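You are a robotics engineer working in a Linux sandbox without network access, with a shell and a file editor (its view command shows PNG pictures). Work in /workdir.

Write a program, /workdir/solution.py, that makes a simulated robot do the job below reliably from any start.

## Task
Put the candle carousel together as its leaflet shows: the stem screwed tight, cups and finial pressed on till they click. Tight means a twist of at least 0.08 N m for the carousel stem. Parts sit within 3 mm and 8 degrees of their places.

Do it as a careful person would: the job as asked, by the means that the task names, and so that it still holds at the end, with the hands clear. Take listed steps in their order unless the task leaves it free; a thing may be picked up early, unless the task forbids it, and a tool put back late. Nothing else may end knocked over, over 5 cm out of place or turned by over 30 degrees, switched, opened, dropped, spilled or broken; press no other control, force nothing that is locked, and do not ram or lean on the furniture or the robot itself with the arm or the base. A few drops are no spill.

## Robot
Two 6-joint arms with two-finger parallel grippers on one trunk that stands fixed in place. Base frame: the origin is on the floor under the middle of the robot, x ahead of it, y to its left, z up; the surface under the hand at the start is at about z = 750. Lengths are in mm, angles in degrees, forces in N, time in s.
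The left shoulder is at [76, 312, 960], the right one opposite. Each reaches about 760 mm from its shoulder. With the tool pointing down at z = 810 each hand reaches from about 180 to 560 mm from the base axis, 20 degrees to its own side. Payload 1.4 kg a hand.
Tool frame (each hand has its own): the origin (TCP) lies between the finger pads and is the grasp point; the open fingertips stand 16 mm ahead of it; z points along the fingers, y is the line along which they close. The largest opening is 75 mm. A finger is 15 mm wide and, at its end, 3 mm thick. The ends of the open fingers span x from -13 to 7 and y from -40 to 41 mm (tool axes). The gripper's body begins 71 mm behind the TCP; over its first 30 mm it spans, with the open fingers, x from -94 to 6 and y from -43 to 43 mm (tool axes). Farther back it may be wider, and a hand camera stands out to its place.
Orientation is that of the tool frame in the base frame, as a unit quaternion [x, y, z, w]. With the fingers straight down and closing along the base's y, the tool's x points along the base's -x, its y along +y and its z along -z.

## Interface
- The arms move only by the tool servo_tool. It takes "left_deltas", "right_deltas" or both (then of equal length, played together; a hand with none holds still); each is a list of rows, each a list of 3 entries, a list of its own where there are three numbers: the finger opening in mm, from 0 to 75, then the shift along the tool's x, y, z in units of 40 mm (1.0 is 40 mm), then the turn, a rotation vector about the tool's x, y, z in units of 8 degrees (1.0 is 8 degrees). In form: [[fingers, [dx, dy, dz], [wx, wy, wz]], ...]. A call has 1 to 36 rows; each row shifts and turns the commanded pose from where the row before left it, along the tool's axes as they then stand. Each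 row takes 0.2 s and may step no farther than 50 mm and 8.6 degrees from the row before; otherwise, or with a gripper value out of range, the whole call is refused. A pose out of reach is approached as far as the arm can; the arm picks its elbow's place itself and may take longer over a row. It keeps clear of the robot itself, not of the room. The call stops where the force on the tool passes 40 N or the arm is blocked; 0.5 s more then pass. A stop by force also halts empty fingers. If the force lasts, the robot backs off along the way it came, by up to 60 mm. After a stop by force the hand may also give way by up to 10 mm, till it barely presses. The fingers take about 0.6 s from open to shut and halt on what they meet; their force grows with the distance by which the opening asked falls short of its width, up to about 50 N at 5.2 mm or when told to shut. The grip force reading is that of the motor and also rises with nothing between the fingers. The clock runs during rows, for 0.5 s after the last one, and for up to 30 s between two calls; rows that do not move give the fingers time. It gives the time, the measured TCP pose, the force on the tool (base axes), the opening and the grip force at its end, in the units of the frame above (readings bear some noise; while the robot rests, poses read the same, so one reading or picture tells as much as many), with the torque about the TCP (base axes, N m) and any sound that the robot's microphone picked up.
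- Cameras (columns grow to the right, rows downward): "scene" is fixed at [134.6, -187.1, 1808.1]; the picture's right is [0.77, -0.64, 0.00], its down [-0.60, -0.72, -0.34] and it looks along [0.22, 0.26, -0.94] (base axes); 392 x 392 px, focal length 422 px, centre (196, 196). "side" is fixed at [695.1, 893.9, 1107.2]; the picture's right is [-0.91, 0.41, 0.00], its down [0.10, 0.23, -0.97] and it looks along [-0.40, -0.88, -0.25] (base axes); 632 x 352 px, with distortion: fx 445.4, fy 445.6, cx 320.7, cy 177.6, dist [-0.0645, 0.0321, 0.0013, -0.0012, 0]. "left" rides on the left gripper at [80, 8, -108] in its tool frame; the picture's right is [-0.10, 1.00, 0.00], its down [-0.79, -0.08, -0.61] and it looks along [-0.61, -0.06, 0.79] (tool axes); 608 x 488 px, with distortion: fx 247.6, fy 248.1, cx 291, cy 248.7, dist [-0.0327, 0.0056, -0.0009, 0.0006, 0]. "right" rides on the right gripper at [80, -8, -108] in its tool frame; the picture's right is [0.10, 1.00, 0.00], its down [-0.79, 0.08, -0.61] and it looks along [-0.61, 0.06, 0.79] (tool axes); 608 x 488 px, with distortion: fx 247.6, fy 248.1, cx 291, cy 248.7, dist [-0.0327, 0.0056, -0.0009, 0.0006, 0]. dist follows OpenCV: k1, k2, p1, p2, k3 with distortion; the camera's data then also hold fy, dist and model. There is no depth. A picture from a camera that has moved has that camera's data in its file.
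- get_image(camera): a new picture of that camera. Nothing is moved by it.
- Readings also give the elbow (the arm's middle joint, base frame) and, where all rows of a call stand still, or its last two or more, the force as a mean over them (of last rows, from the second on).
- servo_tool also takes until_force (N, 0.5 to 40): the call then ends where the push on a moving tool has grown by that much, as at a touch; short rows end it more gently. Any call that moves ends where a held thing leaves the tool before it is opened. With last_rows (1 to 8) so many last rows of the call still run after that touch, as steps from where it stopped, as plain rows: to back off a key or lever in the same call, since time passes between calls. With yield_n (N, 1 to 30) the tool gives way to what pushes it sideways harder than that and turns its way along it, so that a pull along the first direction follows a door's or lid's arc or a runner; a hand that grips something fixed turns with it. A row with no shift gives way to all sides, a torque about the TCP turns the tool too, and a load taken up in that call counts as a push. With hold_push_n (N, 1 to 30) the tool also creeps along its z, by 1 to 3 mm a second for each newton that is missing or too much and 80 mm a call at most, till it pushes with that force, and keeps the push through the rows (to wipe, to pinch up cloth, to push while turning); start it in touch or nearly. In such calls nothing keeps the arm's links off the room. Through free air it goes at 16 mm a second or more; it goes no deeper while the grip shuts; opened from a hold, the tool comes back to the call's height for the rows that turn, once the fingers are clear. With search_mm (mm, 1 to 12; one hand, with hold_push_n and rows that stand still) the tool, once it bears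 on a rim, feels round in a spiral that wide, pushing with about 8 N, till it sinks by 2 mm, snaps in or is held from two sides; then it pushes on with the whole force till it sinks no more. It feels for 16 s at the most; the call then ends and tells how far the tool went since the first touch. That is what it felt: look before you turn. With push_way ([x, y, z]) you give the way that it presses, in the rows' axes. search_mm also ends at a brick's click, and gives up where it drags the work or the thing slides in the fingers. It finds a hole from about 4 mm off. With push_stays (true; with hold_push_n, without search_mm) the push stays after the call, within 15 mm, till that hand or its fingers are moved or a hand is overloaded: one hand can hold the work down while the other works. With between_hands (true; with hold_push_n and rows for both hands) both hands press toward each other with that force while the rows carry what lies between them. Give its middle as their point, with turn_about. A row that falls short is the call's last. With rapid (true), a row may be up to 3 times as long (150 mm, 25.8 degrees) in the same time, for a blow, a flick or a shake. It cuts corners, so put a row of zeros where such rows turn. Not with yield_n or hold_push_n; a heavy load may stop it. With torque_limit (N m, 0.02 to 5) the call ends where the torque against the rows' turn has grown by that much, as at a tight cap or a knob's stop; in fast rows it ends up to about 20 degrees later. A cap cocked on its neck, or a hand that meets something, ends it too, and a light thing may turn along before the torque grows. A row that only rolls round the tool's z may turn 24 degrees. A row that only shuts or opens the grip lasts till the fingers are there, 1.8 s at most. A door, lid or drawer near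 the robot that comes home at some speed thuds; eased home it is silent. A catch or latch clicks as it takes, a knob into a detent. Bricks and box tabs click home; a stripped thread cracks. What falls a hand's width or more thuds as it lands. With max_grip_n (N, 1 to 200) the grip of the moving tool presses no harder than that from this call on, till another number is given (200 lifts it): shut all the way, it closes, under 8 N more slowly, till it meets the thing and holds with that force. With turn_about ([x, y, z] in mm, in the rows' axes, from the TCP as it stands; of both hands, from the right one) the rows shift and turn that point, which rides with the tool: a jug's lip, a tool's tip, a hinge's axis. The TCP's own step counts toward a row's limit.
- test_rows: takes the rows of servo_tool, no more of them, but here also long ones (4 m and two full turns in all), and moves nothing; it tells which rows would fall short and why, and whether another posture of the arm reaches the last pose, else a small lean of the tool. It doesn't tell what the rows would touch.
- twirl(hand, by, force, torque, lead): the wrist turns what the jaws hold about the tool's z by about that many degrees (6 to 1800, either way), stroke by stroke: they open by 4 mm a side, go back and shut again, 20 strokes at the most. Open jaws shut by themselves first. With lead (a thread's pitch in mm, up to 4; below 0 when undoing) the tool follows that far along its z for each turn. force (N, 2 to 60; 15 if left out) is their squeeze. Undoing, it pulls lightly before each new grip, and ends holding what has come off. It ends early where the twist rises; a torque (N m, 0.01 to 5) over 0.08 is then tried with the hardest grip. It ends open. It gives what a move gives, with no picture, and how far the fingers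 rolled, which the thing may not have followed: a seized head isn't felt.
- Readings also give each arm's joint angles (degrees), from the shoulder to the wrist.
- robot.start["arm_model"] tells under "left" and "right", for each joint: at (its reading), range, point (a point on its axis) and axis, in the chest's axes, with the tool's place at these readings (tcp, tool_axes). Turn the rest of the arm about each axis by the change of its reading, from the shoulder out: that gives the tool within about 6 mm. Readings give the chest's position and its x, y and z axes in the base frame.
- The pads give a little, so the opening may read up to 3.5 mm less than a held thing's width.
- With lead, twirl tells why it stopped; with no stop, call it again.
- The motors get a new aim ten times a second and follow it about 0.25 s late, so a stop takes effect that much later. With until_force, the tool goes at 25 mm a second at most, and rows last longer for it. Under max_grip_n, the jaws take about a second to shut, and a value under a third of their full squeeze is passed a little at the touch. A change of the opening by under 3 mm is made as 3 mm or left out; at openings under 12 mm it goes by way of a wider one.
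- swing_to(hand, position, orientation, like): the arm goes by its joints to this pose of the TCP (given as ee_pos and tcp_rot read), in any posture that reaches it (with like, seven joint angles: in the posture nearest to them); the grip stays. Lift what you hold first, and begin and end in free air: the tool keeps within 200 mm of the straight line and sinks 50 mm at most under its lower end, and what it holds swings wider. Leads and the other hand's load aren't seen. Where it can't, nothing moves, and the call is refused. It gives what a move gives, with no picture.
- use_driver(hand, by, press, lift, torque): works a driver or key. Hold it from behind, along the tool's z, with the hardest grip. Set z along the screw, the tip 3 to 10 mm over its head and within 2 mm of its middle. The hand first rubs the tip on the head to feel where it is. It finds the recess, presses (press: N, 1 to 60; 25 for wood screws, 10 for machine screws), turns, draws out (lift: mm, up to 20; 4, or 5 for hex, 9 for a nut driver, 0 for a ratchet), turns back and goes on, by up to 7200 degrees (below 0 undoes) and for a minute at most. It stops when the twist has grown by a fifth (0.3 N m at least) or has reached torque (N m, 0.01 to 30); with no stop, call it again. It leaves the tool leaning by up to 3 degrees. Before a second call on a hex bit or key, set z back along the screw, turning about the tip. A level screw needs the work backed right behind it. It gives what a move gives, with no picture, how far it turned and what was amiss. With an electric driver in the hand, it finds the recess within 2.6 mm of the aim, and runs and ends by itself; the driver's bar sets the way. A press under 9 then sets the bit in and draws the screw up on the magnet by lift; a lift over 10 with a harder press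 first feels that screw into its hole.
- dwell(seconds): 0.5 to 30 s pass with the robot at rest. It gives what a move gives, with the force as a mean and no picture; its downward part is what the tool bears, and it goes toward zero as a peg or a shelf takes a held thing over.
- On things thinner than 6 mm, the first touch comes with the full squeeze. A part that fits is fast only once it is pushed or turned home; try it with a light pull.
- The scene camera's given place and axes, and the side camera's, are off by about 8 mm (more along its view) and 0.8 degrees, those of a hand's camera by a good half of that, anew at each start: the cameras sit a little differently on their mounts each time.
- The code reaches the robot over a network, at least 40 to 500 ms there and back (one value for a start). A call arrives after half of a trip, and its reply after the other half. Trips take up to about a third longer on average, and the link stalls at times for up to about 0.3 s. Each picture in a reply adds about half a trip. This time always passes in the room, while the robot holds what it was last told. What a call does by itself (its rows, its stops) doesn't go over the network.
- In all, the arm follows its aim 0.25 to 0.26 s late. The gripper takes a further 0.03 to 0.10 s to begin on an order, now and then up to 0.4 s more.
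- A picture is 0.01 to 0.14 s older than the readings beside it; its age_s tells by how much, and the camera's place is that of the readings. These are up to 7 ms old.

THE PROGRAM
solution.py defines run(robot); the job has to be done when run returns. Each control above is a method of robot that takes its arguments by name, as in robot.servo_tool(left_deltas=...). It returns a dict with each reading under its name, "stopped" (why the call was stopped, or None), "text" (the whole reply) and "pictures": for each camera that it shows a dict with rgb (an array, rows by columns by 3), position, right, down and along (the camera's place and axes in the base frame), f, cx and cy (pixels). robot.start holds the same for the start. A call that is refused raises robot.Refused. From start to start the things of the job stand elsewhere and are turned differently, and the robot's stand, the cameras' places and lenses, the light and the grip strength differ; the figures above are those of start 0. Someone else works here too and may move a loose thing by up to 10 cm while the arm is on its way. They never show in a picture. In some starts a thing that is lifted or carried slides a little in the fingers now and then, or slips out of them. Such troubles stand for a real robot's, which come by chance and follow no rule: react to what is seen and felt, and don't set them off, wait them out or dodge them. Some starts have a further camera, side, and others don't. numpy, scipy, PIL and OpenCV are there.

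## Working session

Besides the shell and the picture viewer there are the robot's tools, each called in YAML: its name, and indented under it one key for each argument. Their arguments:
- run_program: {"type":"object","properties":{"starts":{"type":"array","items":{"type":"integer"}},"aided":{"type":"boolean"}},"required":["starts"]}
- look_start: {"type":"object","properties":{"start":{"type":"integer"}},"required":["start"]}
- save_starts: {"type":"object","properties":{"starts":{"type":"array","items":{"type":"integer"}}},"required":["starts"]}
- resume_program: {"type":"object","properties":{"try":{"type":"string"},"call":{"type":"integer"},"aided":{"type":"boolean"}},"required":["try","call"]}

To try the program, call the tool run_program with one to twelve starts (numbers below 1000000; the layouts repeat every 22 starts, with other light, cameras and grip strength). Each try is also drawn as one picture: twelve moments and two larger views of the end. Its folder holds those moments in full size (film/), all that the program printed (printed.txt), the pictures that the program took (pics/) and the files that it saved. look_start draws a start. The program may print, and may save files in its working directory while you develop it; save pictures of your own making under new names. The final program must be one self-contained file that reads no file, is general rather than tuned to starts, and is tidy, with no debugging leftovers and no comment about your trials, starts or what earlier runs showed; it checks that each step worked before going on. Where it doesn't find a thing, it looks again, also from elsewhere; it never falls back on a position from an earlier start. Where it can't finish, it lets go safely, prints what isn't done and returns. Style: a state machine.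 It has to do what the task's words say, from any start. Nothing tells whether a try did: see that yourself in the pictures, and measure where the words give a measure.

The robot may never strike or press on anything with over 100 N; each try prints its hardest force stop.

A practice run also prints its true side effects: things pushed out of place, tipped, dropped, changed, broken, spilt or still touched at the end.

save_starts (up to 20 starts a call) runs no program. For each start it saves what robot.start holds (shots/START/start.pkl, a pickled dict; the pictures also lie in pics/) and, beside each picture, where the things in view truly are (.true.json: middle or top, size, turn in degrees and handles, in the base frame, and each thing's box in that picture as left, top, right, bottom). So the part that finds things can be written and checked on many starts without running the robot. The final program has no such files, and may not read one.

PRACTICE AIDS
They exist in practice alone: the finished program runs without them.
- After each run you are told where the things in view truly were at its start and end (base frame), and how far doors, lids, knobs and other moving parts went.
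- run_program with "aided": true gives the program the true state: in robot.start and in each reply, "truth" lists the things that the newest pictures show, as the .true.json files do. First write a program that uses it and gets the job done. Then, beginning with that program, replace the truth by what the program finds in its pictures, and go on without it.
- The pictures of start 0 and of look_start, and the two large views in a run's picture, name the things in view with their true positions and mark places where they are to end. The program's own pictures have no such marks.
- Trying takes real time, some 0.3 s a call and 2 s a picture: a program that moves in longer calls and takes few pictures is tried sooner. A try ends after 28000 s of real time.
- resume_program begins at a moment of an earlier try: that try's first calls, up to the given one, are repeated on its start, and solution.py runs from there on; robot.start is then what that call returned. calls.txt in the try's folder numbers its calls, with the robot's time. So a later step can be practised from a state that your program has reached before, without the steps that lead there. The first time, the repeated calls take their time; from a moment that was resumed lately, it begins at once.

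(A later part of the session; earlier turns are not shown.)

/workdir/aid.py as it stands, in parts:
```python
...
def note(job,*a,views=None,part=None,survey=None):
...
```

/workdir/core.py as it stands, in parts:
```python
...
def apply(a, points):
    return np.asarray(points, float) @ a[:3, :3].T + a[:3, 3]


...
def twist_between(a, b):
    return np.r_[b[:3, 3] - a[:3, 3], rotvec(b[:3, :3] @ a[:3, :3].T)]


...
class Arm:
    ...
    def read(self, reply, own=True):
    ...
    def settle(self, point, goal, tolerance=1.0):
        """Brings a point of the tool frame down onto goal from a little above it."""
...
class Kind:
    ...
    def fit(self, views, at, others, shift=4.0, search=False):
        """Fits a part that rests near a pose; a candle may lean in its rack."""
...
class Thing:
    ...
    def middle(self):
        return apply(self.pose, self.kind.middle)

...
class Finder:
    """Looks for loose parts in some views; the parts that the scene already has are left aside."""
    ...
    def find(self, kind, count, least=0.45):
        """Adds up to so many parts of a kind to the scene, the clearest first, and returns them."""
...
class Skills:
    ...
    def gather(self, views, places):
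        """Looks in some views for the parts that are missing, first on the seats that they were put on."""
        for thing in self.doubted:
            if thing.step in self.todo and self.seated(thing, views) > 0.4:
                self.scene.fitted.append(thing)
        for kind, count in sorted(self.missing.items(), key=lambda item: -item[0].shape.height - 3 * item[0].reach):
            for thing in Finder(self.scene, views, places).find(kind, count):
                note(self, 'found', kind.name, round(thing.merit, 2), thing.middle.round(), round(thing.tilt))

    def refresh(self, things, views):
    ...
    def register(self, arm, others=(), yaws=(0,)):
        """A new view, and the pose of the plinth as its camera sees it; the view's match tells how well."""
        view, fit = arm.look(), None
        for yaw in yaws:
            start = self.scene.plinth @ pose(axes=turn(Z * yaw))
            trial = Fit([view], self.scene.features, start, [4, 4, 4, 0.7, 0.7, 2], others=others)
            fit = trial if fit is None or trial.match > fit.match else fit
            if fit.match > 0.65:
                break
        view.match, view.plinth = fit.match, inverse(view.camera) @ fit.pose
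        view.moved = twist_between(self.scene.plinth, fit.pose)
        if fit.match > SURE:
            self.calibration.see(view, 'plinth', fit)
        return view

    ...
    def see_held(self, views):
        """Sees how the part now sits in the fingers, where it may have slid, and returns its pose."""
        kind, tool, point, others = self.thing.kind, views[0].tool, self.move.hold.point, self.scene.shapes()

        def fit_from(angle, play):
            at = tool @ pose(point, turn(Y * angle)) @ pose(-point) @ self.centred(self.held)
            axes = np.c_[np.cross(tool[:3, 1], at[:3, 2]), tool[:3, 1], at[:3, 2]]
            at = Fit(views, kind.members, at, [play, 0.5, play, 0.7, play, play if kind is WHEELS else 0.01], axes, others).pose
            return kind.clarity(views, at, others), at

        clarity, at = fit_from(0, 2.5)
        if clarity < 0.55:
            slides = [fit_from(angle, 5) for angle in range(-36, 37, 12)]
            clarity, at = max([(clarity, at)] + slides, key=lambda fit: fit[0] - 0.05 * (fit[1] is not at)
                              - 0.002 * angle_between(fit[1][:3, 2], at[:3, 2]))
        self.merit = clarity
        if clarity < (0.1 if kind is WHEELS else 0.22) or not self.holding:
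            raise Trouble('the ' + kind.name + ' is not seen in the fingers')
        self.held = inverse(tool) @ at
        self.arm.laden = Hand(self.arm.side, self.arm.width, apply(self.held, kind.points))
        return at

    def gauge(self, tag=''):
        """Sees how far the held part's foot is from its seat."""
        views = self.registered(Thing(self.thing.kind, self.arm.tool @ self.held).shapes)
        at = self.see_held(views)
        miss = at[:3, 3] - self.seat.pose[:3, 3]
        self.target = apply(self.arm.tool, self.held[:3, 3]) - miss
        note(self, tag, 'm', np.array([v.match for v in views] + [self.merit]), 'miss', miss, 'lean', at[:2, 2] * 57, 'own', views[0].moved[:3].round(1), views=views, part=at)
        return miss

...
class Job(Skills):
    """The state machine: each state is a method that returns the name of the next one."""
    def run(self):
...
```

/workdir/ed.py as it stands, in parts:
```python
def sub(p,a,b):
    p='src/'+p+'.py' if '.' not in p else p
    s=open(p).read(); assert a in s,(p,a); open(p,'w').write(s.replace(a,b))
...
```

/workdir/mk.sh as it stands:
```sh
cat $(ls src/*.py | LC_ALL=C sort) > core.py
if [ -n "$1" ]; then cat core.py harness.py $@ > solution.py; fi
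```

```bash
cd /workdir; sed -n 283,735p src/h_job.py
```

```text
        for arm in self.arms:
            self.park(arm)
        scene.floor, scene.loose, located = BOARD_Z + 149, [], False
        for arm in self.arms:
            own, fits = [], 0
            for line in ((0, 70), (-40, 50), (45, 50), (0, 55), (25, 65), (-25, 65), (0, 85)):
                if fits < 3:
                    own += self.scan(arm, scene.plinth[:3, 3] if located else np.array([500.0, 30, PLINTH_Z]), 70, [line])
                    fit = own and find_carousel(own[-1], scene)
                    note(self, 'survey', arm.side, fit and round(fit.match, 2))
                    if fit:
                        if not located:
                            calibration.place('plinth', fit.pose, PLINTH_Z)
                        calibration.see(own[-1], 'plinth', fit)
                        fits, located = fits + 1, True
            if fits:
                calibration.see_fingers(arm, own[:3])
                side = (scene.plinth[1, 3] + arm.sign * 270) * Y + BOARD_Z * Z
                own += self.scan(arm, side + 470 * X, 130, ((-45, 55), (0, 80), (45, 55)))
                own += self.scan(arm, side + 610 * X, 90, ((0, 90),))
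            self.park(arm)
            if not fits:
                raise Trouble('the ' + arm.side + ' hand does not see the plinth')
            views += own
        for view in views:
            view.camera = view.arm.errors.camera(view.links)
        boards = find_boards(views)
        if boards is None:
            raise Trouble('the boards are not seen')
        for name, at in zip(BOARDS, boards):
            calibration.place(name, at, BOARD_Z)
        scene.sheet = find_sheet(views)
        for view in views:
            self.anchor(view, BOARDS)
        for view in views:
            view.camera = view.arm.errors.camera(view.links)
        self.gather(views, TABLE)
        note(self, 'surveyed', survey=views)
        return 'search'

    def search(self):
        """Looks for missing parts from one place after another; those sought in vain wait till they are needed."""
        spots = sorted(box((330, 470, 610), range(-360, 361, 180), [BOARD_Z]), key=lambda spot: length(spot - self.hint))
        for spot in [self.hint] + spots:
            if not (self.missing - self.sought or self.stuck):
                break
            arm = self.arms[int(spot[1] < self.scene.plinth[1, 3])]
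            self.park(arm.partner)
            self.scene.floor = BOARD_Z + max(kind.shape.height for kind in self.missing) + 30 * (STEMS in self.missing)
            views = self.scan(arm, spot, 100, SEARCH_LINES[self.tries['widen']])
            for view in views:
                self.anchor(view)
            if views:
                self.refresh(list(self.scene.loose), views)
                self.gather(views, grid(spot[:2], (200, 200)))
        self.scene.floor, self.sought = TABLE_Z, self.missing
        return 'widen' if self.stuck else 'choose'

    def widen(self):
        """With the next part not found anywhere, looks again along other lines; before the first part, starts afresh."""
        return 'relocate' if self.scene.fitted else 'survey'

    def relocate(self):
        """Takes the working hand aside, and finds the plinth again with the other one."""
        scene, arm = self.scene, self.arm.partner
        if self.turned is not None or self.holding and self.arm.clicked:
            return 'recover'
        scene.floor = PLINTH_Z + 150
        self.lift(40 * (self.arm.tool[2, 3] < 960))
        self.park(self.arm)
        for line in ((0, 55), (-35, 45), (35, 45), (0, 75)):
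            for view in self.scan(arm, scene.plinth[:3, 3] + 50 * Z, 130, [line]):
                fit = find_carousel(view, scene)
                if fit:
                    self.needed = FAINT if length(twist_between(scene.plinth, fit.pose)) < 10 else SURE
                    self.calibration.place('plinth', fit.pose, PLINTH_Z)
                    self.calibration.see(view, 'plinth', fit)
                    self.park(arm)
                    return 'recover'
        raise Trouble('the plinth is not seen')

    # ---- fetching a part

    def choose(self):
        """Takes the leaflet's next kind of part, its farthest free seat, and the part that is easiest to bring."""
        if not self.todo:
            return 'review'
        kind, bound = self.todo[0].kind, 300
        self.step = max((step for step in self.todo if step.kind is kind), key=lambda step: self.scene.plinth[0, :3] @ step.seat)
        for thing in sorted((thing for thing in self.scene.loose if thing.kind is kind), key=lambda thing: thing.tilt):
            route = Router(self.scene, self.arms, thing).route(self.seat, bound)
            if route:
                self.thing, (self.move, self.site, bound) = thing, route
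        if bound == 300:
            return 'reconsider'
        self.arm, self.turned, self.twists, self.misses, self.needed = self.move.arm, None, [], [], SURE
        self.tries['entry'] = self.tries['widen'] = 0
        note(self, 'choose', kind.name, self.thing.middle.round(), round(self.thing.tilt), desc(self.move), 'seat' if self.site.aimed else self.site.pose[:3, 3].round(), round(bound))
        return 'sight'

    def reconsider(self):
        """With no way to any part of the needed kind, looks for them anew and lets the hand come nearer to things."""
        for thing in [thing for thing in self.scene.loose if thing.kind is self.step.kind]:
            self.scene.loose.remove(thing)
            self.hint = thing.middle
        self.scene.slack = min(self.scene.slack + 2, 6)
        return 'search'

    def sight(self):
        """Looks closely at the part and its neighbours, which may have been moved, and plans the grasp by that."""
        arm, scene, thing = self.arm, self.scene, self.thing
        self.park(arm.partner)
        if not self.peer(arm, apply(thing.pose, thing.kind.points[::12]), steep, without=thing):
            raise Trouble('no place to look from')
        view, self.hint = arm.look(), thing.middle
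        self.anchor(view)
        fit = thing.kind.fit([view], thing.pose, scene.screens(thing), 4, True)
        note(self, ' target', thing.kind.name, round(fit.merit, 2), twist_between(thing.pose, fit.pose).round(1), views=[view], part=fit.pose)
        thing.pose = scene.grounded(thing.kind, fit.pose)
        if fit.merit < 0.3:
            scene.loose.remove(thing)
        self.refresh([other for other in scene.loose if other is not thing and length(other.middle - self.hint) < 130], [view])
        if thing not in scene.loose or self.missing - self.sought:
            return 'search'
        holds = thing.pinches if self.move.hold.crude else thing.kind.holds
        move, self.views = Router(scene, [arm], thing).move(Site(thing.pose), self.site, holds), [view]
        self.move = move or self.move
        return 'grasp' if move else 'choose'

    def grasp(self):
        """Comes over the part, sees it once more, goes down, grips it and lifts it."""
        arm, thing, kind, point = self.arm, self.thing, self.thing.kind, self.move.hold.point
        arm.opening = self.move.hold.opening
        self.travel(arm, shifted(self.move.pick, 38 * Z))
        view = arm.look()
        self.anchor(view)
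        fit = kind.fit([view], thing.pose, self.scene.screens(thing), 3.5, True)
        note(self, ' above', round(fit.merit, 2), twist_between(thing.pose, fit.pose).round(1), views=[view], part=fit.pose)
        if len(fit.hits) < 15:
            fit.pose = thing.pose
        elif fit.merit < 0.2:
            self.scene.loose.remove(thing)
            self.lift(30)
            return 'search'
        fit = kind.fit(self.views + [view], fit.pose, self.scene.screens(thing))
        tools = self.move.hold.tools(fit.pose, np.arange(0, 360, 1))
        pick, thing.pose = tools[np.argmax((tools[:, :3, :3] * self.move.pick[:3, :3]).sum(axis=(1, 2)))], fit.pose
        arm.slide(arm.over(pick, 16), step=8)
        miss = arm.settle(point, apply(pick, point), 1.4)
        under = self.scene.above_ground(apply(self.move.pick, arm.hand.points)).min()
        if thing.tilt > 30 and under < 4:
            arm.lower(point, max(under, 0) + 3, free=False)
        self.close(thing.pose)
        note(self, 'grip', round(miss, 1), arm.width, arm.reply[arm.side + '_gripper_force'])
        self.scene.loose.remove(thing)
        arm.weight, self.scene.slack = kind.weight, 0.0
        self.lift(32)
        self.confirm_hold()
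        return 'carry'

    def carry(self):
        """Brings the held part over its site; if that cannot be done, over a free place on the table."""
        arm, thing, planned = self.arm, self.thing, self.move.hold
        router, hold = Router(self.scene, [arm], thing), Hold(self.held, planned.point, planned.opening, 0, planned.crude)
        sites = [self.seat if self.site.aimed else self.site] * (self.tries['entry'] < 8)
        sites += [site for rise in (0, 10, 25) for tilt in thing.kind.rests for site in router.stages(tilt, rise)]
        for site in sites:
            place = router.stance(arm, hold, site)[1]
            if place is not None:
                break
        else:
            raise Trouble('no place to put the ' + thing.kind.name)
        self.site, self.move = site, self.move._replace(hold=hold, place=place)
        entry = self.step.entry * site.aimed
        self.park(arm.partner)
        self.travel(arm, arm.over(shifted(place, entry * Z), 16))
        self.confirm_hold()
        return 'watch' if site.aimed else 'lay'

    def lay(self):
        """Puts the part down on the table, to take it again in a better way."""
        arm, thing, at = self.arm, self.thing, self.site.pose
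        if not self.move.hold.crude:
            self.see_held([arm.look()])
            if self.slid():
                return 'carry'
        point, place = self.move.hold.point, self.aligned(self.move.place, at[:3, 3], at[:3, 2])
        arm.slide(arm.over(place, 8), step=8)
        for _ in range(12):
            before = arm.tool[2, 3]
            arm.lower(point, 4, free=False)
            if before - arm.tool[2, 3] < 1.2 and arm.tool[2, 3] < place[2, 3] + 4:
                break
        note(self, 'laid', round(getattr(self, 'merit', 0), 2), twist_between(at, arm.tool @ self.held).round(1))
        self.let_go()
        tilt = thing.kind.rest(angle_between(at[:3, 2], Z))
        thing.pose = thing.kind.resting(apply(arm.tool @ self.held, thing.kind.middle), TABLE_Z, tilt, bearing(at[:3, 2]))
        self.scene.loose.append(thing)
        self.lift(40)
        return 'choose'

    # ---- fitting it

    def watch(self):
        """Has the other hand look at the seat from across the working hand's line of sight."""
        arm, step, site = self.arm, self.step, self.site
        seat = site.pose[:3, 3]
        postures = [arm.errors.joints(spun(self.move.place, seat, -angle, rise))
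                    for angle, rise in ((0, step.entry + 6), (0, 0), (site.sweep / 2, 0), (site.sweep, 0))]
        own = unit(seat + step.entry * Z - arm.errors.camera(postures[0])[:3, 3])
        tried = unit(seat - arm.partner.camera[:3, 3]) * bool(self.tries['entry'])
        across = lambda sights: 10 * (sights @ own) ** 2 + 10 * (sights[:, 2] + 0.45) ** 2 + 8 * ramp(sights @ tried, 0.9, 1)
        points = ring(seat, step.kind.width / 2 + 3, (step.entry - 3, step.entry + 15))
        self.watched = self.peer(arm.partner, points, across, partner_postures=postures + [arm.links])
        self.calibration.loosen('plinth', 1, 0.7)
        return 'aim'

    def aim(self):
        """Brings the part upright and right over its seat."""
        arm, entry = self.arm, self.step.entry
        for _ in range(5):
            miss = self.gauge('hover')
            if self.slid() or self.tries['entry'] >= 8:
                self.tries['entry'] += 1
                return 'carry'
            goal = self.aligned(self.move.place, self.target + entry * Z)
            off = twist_between(arm.tool @ self.held, arm.over(goal, np.clip(miss[2] - entry, 6, 16)) @ self.held)
            if length(off[:3]) < 8 and length(off[3:5]) < 2.5 and miss[2] > entry + 2.5:
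                break
            arm.slide(arm.over(goal, 11), step=5)
        return 'enter'

    def enter(self):
        """Lowers the part onto its pin or into its socket, and rubs it in."""
        arm, step, point = self.arm, self.step, self.held[:3, 3]
        bet, self.tries['entry'] = self.bet(), self.tries['entry'] + 1
        goal = self.target + bet + step.entry * Z
        above = lambda: apply(arm.tool, point)[2] - goal[2]
        error = arm.trim(point, goal, 0.4)
        if above() > 9:
            arm.lower(point, above() - 6)
            error = arm.trim(point, goal, 0.4)
        note(self, 'trim', round(error, 2), apply(arm.tool, point) - self.target)
        if error > 3:
            raise Trouble('the way to the seat is barred')
        for _ in range(4):
            if above() > 1.8:
                arm.lower(point, above() + 3, free=False)
        miss = bet
        for down, rub in ((4, 1.5), (6, 3)):
            arm.push(self.held[:3, 3], down, rub * (0.5 if step.kind is STEMS else 1), rub / 2 * unit((bet - miss) * [1, 1, 0]))
            miss = self.gauge('landed')
            if arm.clicked or miss[2] < step.entry - 1.8 and length(miss[:2]) < 3.5:
                return step.finish
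            if length((bet - miss)[:2]) > 1.8:
                break
        return self.back_off(miss)

    def back_off(self, miss):
        """Lifts a part that has not gone in, to aim it anew."""
        self.misses.append(miss)
        self.arm.relax()
        self.lift(self.step.entry - miss[2] + 11)
        return 'aim' if len(self.misses) % 3 else 'watch'

    def bet(self):
        """The likeliest true place of the seat beside the seen one, after the landings that did not go in."""
        spots = box(*[np.arange(-3, 3.1, 0.5)] * 2, [0])
        chances = np.exp(-(spots ** 2).sum(axis=1) / 5)
        for miss in self.misses:
            chances *= 1 - 0.6 * np.exp(-((spots - miss)[:, :2] ** 2).sum(axis=1) / 1.2)
        return spots[chances.argmax()]

    def sink(self):
        """Lowers a part that fits loosely all the way."""
        arm = self.arm
        for rub in (0, 1, 2):
            arm.slide(self.aligned(arm.tool, self.target - 3 * Z), step=3, free=False)
            arm.push(self.held[:3, 3], 3, rub)
            miss = self.gauge('sunk')
            if length(miss[:2]) > 4:
                break
            if miss[2] < 2 + rub:
                return 'release'
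        return self.back_off(miss)

    def press(self):
        """Presses harder and harder till the part clicks."""
        arm, point = self.arm, self.held[:3, 3]
        for force in (13, 17, 21, 25, 29):
            if arm.clicked or apply(arm.tool, point)[2] < self.target[2] - 6:
                break
            arm.push(point, force, 1.5 * (force > 24), then=2)
            note(self, 'press', force, apply(arm.tool, point) - self.target, arm.reply['stopped'], arm.reply.get('heard'))
        if not arm.clicked:
            raise Trouble('the ' + self.step.kind.name + ' does not click')
        return 'release'

    def turn(self):
        """One stroke of the screwing, in short steps once the thread is nearly used up."""
        arm, self.turned = self.arm, self.turned or 0
        arm.weight, part = -4, STROKE if self.turned < THREAD - 2 * STROKE else STROKE // 5
        for _ in range(STROKE // part):
            start, foot = arm.tool, apply(arm.tool, self.held[:3, 3])
            reply = arm.steer([arm.errors.joints(spun(start, foot, -angle)) for angle in range(4, part + 1, 4)], stride=12, free=False)
            self.turned += part
            self.calibration.loosen('plinth', 3, 8)
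            view = self.register(arm.partner if self.watched else arm, Thing(STEMS, arm.tool @ self.held).shapes, range(0, -part - 1, -5))
            self.twists.append((reply[arm.side + '_ft_torque'][2], bearing(self.scene.plinth[:3, 0])))
            note(self, 'turned', self.turned, round(view.match, 2), np.array(self.twists[-1]), views=[view], part=arm.tool @ self.held)
            if self.tight() and self.gauge('tight')[2] < 1.5:
                return 'release'
        if self.turned > 2 * THREAD:
            self.turned = None
            raise Trouble('the stem does not take the thread')
        self.let_go(6)
        begin = self.begin()
        arm.steer([arm.errors.joints(spun(begin, self.scene.plinth[:3, 3], -angle, 1)) for angle in range(STROKE - 6, -1, -6)], stride=20)
        return 'regrip'

    def tight(self):
        """Whether the stem resists with well over the twist that is asked for, or takes the plinth along."""
        torques, yaws = np.transpose(self.twists)
        twists, yaws = torques - np.median(torques[:20]), np.unwrap(yaws, period=360)
        if self.turned <= THREAD - 2 * STROKE:
            return yaws[-2:][0] - yaws[-1] > 8
        along = yaws[-7] - yaws[-1]
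        return along > (2 if twists[-3:].mean() > 0.12 else 10) or twists[-5:].mean() > 0.2 or self.turned > 1.5 * THREAD

    def begin(self):
        """The tool's pose at the beginning of a stroke."""
        foot = self.scene.plinth[:3, 3] + 4 * max(1 - self.turned / THREAD, 0) * Z
        return shifted(self.move.place, foot - self.site.pose[:3, 3])

    def regrip(self):
        """Takes hold of the stem again for the next stroke."""
        arm, hold = self.arm, self.move.hold
        stem = Thing(STEMS, pose(4 * max(1 - self.turned / THREAD, 0) * Z))
        self.scene.fitted.append(stem)
        try:
            if length(self.begin()[:3, 3] - arm.tool[:3, 3]) > 12:
                arm.opening = STEMS.opening + 6
                self.travel(arm, arm.over(self.begin(), 6))
            self.calibration.loosen('plinth', 0.7, 0.5)
            view = self.register(arm)
        finally:
            self.scene.fitted.remove(stem)
        if view.match < FAINT:
            self.turned = None
            raise Trouble('the stem is not on the plinth')
        at = view.camera @ view.plinth @ stem.pose
        arm.settle(hold.point, apply(at, apply(inverse(hold.held), hold.point) * Z), 1.3)
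        self.close(at)
        return 'turn'

    def release(self):
        """Lets go of the fitted part and draws the hand away."""
        arm, kind = self.arm, self.step.kind
        at = inverse(self.scene.plinth) @ arm.tool @ self.held
        self.scene.fitted.append(Thing(kind, pose(self.step.seat, swing(at[:3, 2], Z) @ at[:3, :3]), self.step))
        self.turned = None
        self.let_go()
        self.lift(35)
        return 'inspect' if self.step.finish == 'sink' else 'choose'

    def inspect(self):
        """Sees whether the part has stayed on its seat."""
        self.check(self.scene.fitted[-1], self.registered())
        return 'search'

    # ---- ending

    def review(self):
        """Looks the finished carousel over from both sides, and takes the hands away."""
        views = []
        for arm in self.arms:
            self.park(arm.partner)
            if self.peer(arm, ring(self.scene.plinth[:3, 3], 75, (20, 140)), along(-arm.sign * 45, 35)):
                view = self.register(arm)
                views += [view] * (view.match > SURE)
        for thing in [thing for thing in self.scene.fitted if views and thing.kind in (TREES, CANDLES)]:
            self.check(thing, views)
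        for arm in self.arms:
            self.park(arm)
        return 'search' if self.todo else None

    def recover(self):
        """Takes the strain off the arms, and goes on by what the hand now has."""
        arm, self.scene.floor = self.arm, TABLE_Z
        arm.weight = 0
        for each in self.arms:
            each.relax()
        if self.scene.sheet is None:
            return 'survey'
        if self.holding and arm.clicked:
            return 'release'
        if self.move:
            self.move.hold.cost += 4
        if self.turned is not None:
            return 'withdraw'
        with contextlib.suppress(Trouble):
            self.park(arm.partner)
        if not self.holding:
            return 'withdraw' if arm.laden is None else 'trace'
        self.tries['entry'] += 2
        arm.weight = self.thing.kind.weight
        self.lift(max(25, self.step.entry + 14) * (arm.tool[2, 3] < 960))
        return 'carry'

    def trace(self):
        """Thinks of where a part that has left the fingers may be: right over its seat, it may have fallen onto it."""
        kind, foot = self.thing.kind, apply(self.arm.tool, self.held[:3, 3])
        self.hint = self.arm.tool[:3, 3] * [1, 1, 0] + BOARD_Z * Z
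        if kind is STEMS and 2.5 < self.arm.width < 6:
            return 'catch'
        if length((foot - self.seat.pose[:3, 3])[:2]) < 8:
            if self.step.finish == 'sink':
                return 'release'
            self.scene.loose.append(Thing(kind, shifted(self.seat.pose, 2 * Z)))
        return 'withdraw'

    def withdraw(self):
        """Opens the hand and raises it."""
        arm, self.arm.laden = self.arm, None
        arm.grip(max(arm.width, self.move.hold.opening if self.move else 0))
        self.lift(40 * (arm.tool[2, 3] < 960))
        return 'search' if self.turned is None else 'regrip'

    def catch(self):
        """The stem has slid through the fingers, which now have its needle: it is to be put down with care."""
        hold, self.tries['entry'] = self.move.hold, 8
        self.held = self.held @ pose((apply(inverse(self.held), hold.point)[2] - 128) * Z)
        self.move = self.move._replace(hold=Hold(self.held, hold.point, hold.opening, 0, True))
        self.arm.laden, self.arm.weight = Hand(self.arm.side, self.arm.width, apply(self.held, STEMS.points)), STEMS.weight
        self.lift(30)
        return 'carry'

    def give_up(self):
        """Puts down what the hand has, and takes the hands away."""
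        if self.holding and self.turned is None:
            self.tries['entry'] = 8
            self.carry()
            self.lay()
        if self.arm.laden is not None:
            self.let_go()
            self.lift(40)
        for arm in self.arms:
            self.park(arm)
```

```bash
cd /workdir; cat harness.py; for d in runs/040_*; do echo $d; grep " turned " $d/out.txt | tail -2; done
```

```text
import pickle,traceback,sys,time
np.set_printoptions(precision=2,suppress=True,linewidth=220)
LOG=[]
class Spy:
    def __init__(s,robot): s.r=robot; s.start=robot.start; s.Refused=robot.Refused; s.n=0; s.k=0; s.truth=robot.start.get('truth')
    def __getattr__(s,name):
        f=getattr(s.r,name)
        def call(**kw):
            r=f(**kw); s.n+=1
            if r.get('truth'): s.truth=r['truth']
            CALLS.append((s.n,name,kw,{k:v for k,v in r.items() if k!='pictures'}))
            if name=='get_image': r['pictures'][kw['camera']]['k']=s.k; s.k+=1
            return r
        return call
CALLS=[]
def head(r): return ' | '.join(l for l in r['text'].split('\n') if not l.startswith(('left joints','right joints','left_','right_','chest','t:')))
def run(robot):
    out=sys.stdout; sys.stdout=open('out.txt','w',buffering=1)
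    try: experiment(Spy(robot))
    except Exception: traceback.print_exc(file=sys.stdout); print('CRASH',file=out)
    finally:
        pickle.dump(LOG,open('log.pkl','wb')); pickle.dump((None,CALLS),open('calls.pkl','wb')); sys.stdout=out
runs/040_start110
305 turned 1476 0.61 [  0.25 178.46] T [484, 52, 841] -12 0 P [484, 52] -92
307 turned 1488 0.66 [  0.44 178.02] T [484, 52, 841] -13 0 P [484, 52] -93
runs/040_start111
282 turned 1464 0.86 [ 0.19 -0.28] T [496, 41, 841] -10 0 P [496, 41] -90
284 turned 1476 0.9 [ 0.28 -1.33] T [495, 41, 841] -11 0 P [495, 41] -91
runs/040_start112
321 turned 1464 0.76 [   0.41 -179.04] T [484, 49, 841] -50 0 P [484, 49] -91
323 turned 1476 0.82 [  0.47 178.69] T [482, 49, 841] -52 0 P [482, 49] -93
runs/040_start113
399 turned 1476 0.76 [ 0.21 -8.99] T [512, 106, 841] -39 0 P [512, 106] -99
401 turned 1488 0.79 [ 0.25 -9.82] T [513, 107, 841] -40 0 P [513, 106] -100
runs/040_start114
297 turned 1488 0.83 [  0.27 177.79] T [492, 99, 841] -52 0 P [492, 99] -92
299 turned 1500 0.79 [  0.38 175.37] T [490, 99, 841] -55 0 P [490, 99] -94
runs/040_start115
305 turned 1464 0.86 [  0.23 178.24] T [484, 101, 841] -12 0 P [484, 101] -91
307 turned 1476 0.95 [  0.38 175.3 ] T [482, 101, 841] -15 0 P [482, 101] -94
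runs/040_start116
289 turned 1476 0.78 [  0.33 176.09] T [482, 43, 841] -4 0 P [482, 43] -93
291 turned 1488 0.72 [  0.22 174.31] T [481, 44, 841] -6 0 P [481, 44] -95
runs/040_start117
305 turned 1464 0.73 [ 0.17 -1.36] T [499, 91, 841] -51 0 P [499, 91] -92
307 turned 1476 0.75 [ 0.28 -2.85] T [498, 91, 841] -52 0 P [498, 91] -94
runs/040_start118
294 turned 1488 0.85 [   0.24 -173.57] T [523, -52, 841] -13 0 P [523, -52] -84
296 turned 1500 0.82 [   0.21 -173.64] T [523, -52, 841] -13 0 P [523, -52] -84
runs/040_start119
332 turned 1440 0.97 [ 0.04 -1.51] T [483, 54, 841] -6 0 P [483, 54] -93
339 turned 1452 0.9 [ 0.24 -4.95] T [480, 53, 841] -15 0 P [480, 53] -96
runs/040_start120
283 turned 1488 0.77 [0.18 3.87] T [463, 48, 841] -26 0 P [463, 48] 94
285 turned 1500 0.76 [0.36 2.68] T [462, 48, 841] -27 0 P [462, 48] 93
runs/040_start121
335 turned 1476 0.88 [  0.38 175.97] T [470, 96, 841] -13 0 P [470, 96] 87
337 turned 1488 0.88 [  0.43 172.35] T [467, 96, 841] -17 0 P [467, 96] 83
```

```bash
cd /workdir; cp -r src src_040; cat ed.py; cat > fin.py <<'E'
import re,glob,sys
src=''.join(open(f).read().rstrip('\n')+'\n\n\n' for f in sorted(glob.glob('src/*.py')))
out=[l for l in src.split('\n') if not re.match(r'\s*(note|mark)\(self',l) and not l.rstrip().endswith('#D')]
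s='\n'.join(out).rstrip('\n')+'\n\n\ndef run(robot):\n    Job(robot).run()\n'
s=re.sub(r'\n{4,}','\n\n\n',s)
open('final.py','w').write(s)
compile(s,'final.py','exec')
for i,l in enumerate(s.split('\n')):
    if len(l)>120: print(i+1,len(l),l.strip()[:150])
print(len(s.split('\n')),'lines')
E
python - <<'E'
from ed import *
sub('h_job',"""            for thing in Finder(self.scene, views, places).find(kind, count):
                note(self, 'found', kind.name, round(thing.merit, 2), thing.middle.round(), round(thing.tilt))
""","""            known = len(self.scene.loose)  #D
            Finder(self.scene, views, places).find(kind, count)
            for thing in self.scene.loose[known:]: note(self, 'found', kind.name, round(thing.merit, 2), thing.middle.round(), round(thing.tilt))  #D
""")
sub('h_job',"view.moved = twist_between(self.scene.plinth, fit.pose)","view.moved = twist_between(self.scene.plinth, fit.pose)  #D")
sub('h_job',"self.merit = clarity","self.merit = clarity  #D")
sub('h_job',"def gauge(self, tag=''):","def gauge(self):")
sub('h_job',"note(self, tag, 'm',","note(self, 'gauge', 'm',")
for t in ('hover','landed','sunk','tight'): sub('h_job',"self.gauge('%s')"%t,"self.gauge()")
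sub('h_job',"miss = arm.settle(point, apply(pick, point), 1.4)","arm.settle(point, apply(pick, point), 1.4)")
sub('h_job',"note(self, 'grip', round(miss, 1), arm.width","note(self, 'grip', arm.width")
E
python fin.py; python -m pyflakes final.py 2>&1 | head; python -m pycodestyle --version
```

```text
def sub(p,a,b):
    p='src/'+p+'.py' if '.' not in p else p
    s=open(p).read(); assert a in s,(p,a); open(p,'w').write(s.replace(a,b))
def between(p,a,b,new):
    p='src/'+p+'.py' if '.' not in p else p
    s=open(p).read(); i=s.index(a); j=s.index(b,i+1) if b else len(s); open(p,'w').write(s[:i]+new+s[j:])
535 122 self.pose = shifted(start, match_colour(views, members, start, others, axes * spread[:3])[1]) if search else start
707 123 SPREAD = np.array([[0.1, 0.05, 0], [0.3, 0.3, 0.1], [0.3, 0.3, 0.1], [0.25, 0.2, 0.6], [0.2, 0.1, 0.6], [0.2, 0.1, 0]])
1087 124 turns = [0.01, 6 if len(self.rests) > 2 else 2, 12] if lying else [2, 2, 8] if self.reach > 30 else [0.3, 0.3, 0.01]
1096 124 fits = [Fit([view], self.members, at, [1, 1, 1, 0.3, 0.3, 0.01], others=others, reaches=(3, 1.5)) for view in views]
1271 121 scores = cv2.filter2D(shares, -1, inside / inside.sum() - around / around.sum(), borderType=cv2.BORDER_REPLICATE)
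1288 124 return max(((first @ pose(axes=turn(Z * yaw)), second) for first, second in (boards, boards[::-1]) for yaw in (0, 180)),
1306 122 shares = np.min([cv2.GaussianBlur(votes([view], 'brass', places + h * Z), (0, 0), 1.5) for h in (8, 60, 103)], axis=0)
1308 122 fits = [Fit([view], scene.features, pose(middle, turn(Z * yaw)), [4, 4, 3, 0.5, 0.5, 4]) for yaw in range(0, 360, 12)]
1328 125 shares = cv2.GaussianBlur(votes(self.views, kind.shape.colour, places, self.scene.screens()), (0, 0), kind.reach / 9)
1331 124 alike = [apply(at, shape.points) for shape, at in self.scene.shapes() if shape.colour in (kind.shape.colour, 'pin')]
1339 128 rating = lambda view: (view.shows(around) & view.reaches(around, near)).mean() ** 2 / length(view.camera[:3, 3] - place)
1342 123 turns = np.arange(0, 360, min(24, 700 / kind.shape.height)) if tilt else range(0, 45, 9) if kind is WHEELS else [0]
1344 121 for ground in {float(self.floor(kind, tilt, place, margin)) for margin in (-9, 9)} for turned in turns]
1347 121 scores, shifts = zip(*(match_colour([view], kind.members, at, near, np.diag([4.0, 4, 0])) for view in views))
1348 123 guesses.append((np.mean(scores) - 0.02 * length(np.std(shifts, axis=0)), shifted(at, np.mean(shifts, axis=0))))
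1349 124 things = [Thing(kind, kind.fit(views, at, near).pose) for _, at in sorted(guesses, key=lambda guess: -guess[0])[:2]]
1353 132 - 0.4 * (1 - view.reaches(apply(thing.pose, kind.points[::4]), alike).mean()) for view in views])
1360 121 things = [self.identify(kind, tilt, place) for tilt in kind.rests for place in self.leads(kind, tilt, count + 2)]
1426 123 for angle, rise in sorted({(0, 0), (0, site.rise / 2), (0, site.rise + 15), (site.sweep / 2, 0), (site.sweep, 0)}):
1688 147 others = self.scene.fixtures[2:3] + [placed for thing in self.scene.loose for placed in thing.shapes] + others * (mark != 'plinth')
1753 128 view.camera = self.scene.plinth @ inverse(view.plinth) if view.match > FAINT else view.arm.errors.camera(view.links)
1769 128 at = Fit(views, kind.members, at, [play, 0.5, play, 0.7, play, play if kind is WHEELS else 0.01], axes, others).pose
1834 136 state = None if state == 'give_up' else 'relocate' if isinstance(trouble, Astray) and state != 'relocate' else 'recover'
1857 122 own += self.scan(arm, scene.plinth[:3, 3] if located else np.array([500.0, 30, PLINTH_Z]), 70, [line])
1890 121 spots = sorted(box((330, 470, 610), range(-360, 361, 180), [BOARD_Z]), key=lambda spot: length(spot - self.hint))
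1907 121 """With the next part not found anywhere, looks again along other lines; before the first part, starts afresh."""
1936 129 self.step = max((step for step in self.todo if step.kind is kind), key=lambda step: self.scene.plinth[0, :3] @ step.seat)
1967 127 self.refresh([other for other in scene.loose if other is not thing and length(other.middle - self.hint) < 130], [view])
2007 122 router, hold = Router(self.scene, [arm], thing), Hold(self.held, planned.point, planned.opening, 0, planned.crude)
2039 122 thing.pose = thing.kind.resting(apply(arm.tool @ self.held, thing.kind.middle), TABLE_Z, tilt, bearing(at[:3, 2]))
2054 125 across = lambda sights: 10 * (sights @ own) ** 2 + 10 * (sights[:, 2] + 0.45) ** 2 + 8 * ramp(sights @ tried, 0.9, 1)
2092 128 arm.push(self.held[:3, 3], down, rub * (0.5 if step.kind is STEMS else 1), rub / 2 * unit((bet - miss) * [1, 1, 0]))
2145 135 reply = arm.steer([arm.errors.joints(spun(start, foot, -angle)) for angle in range(4, part + 1, 4)], stride=12, free=False)
2148 138 view = self.register(arm.partner if self.watched else arm, Thing(STEMS, arm.tool @ self.held).shapes, range(0, -part - 1, -5))
2157 138 arm.steer([arm.errors.joints(spun(begin, self.scene.plinth[:3, 3], -angle, 1)) for angle in range(STROKE - 6, -1, -6)], stride=20)
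2167 121 return along > (2 if twists[-3:].mean() > 0.12 else 10) or twists[-5:].mean() > 0.2 or self.turned > 1.5 * THREAD
2273 123 self.arm.laden, self.arm.weight = Hand(self.arm.side, self.arm.width, apply(self.held, STEMS.points)), STEMS.weight
2292 lines
python3.13: No module named pyflakes
python3.13: No module named pycodestyle
```

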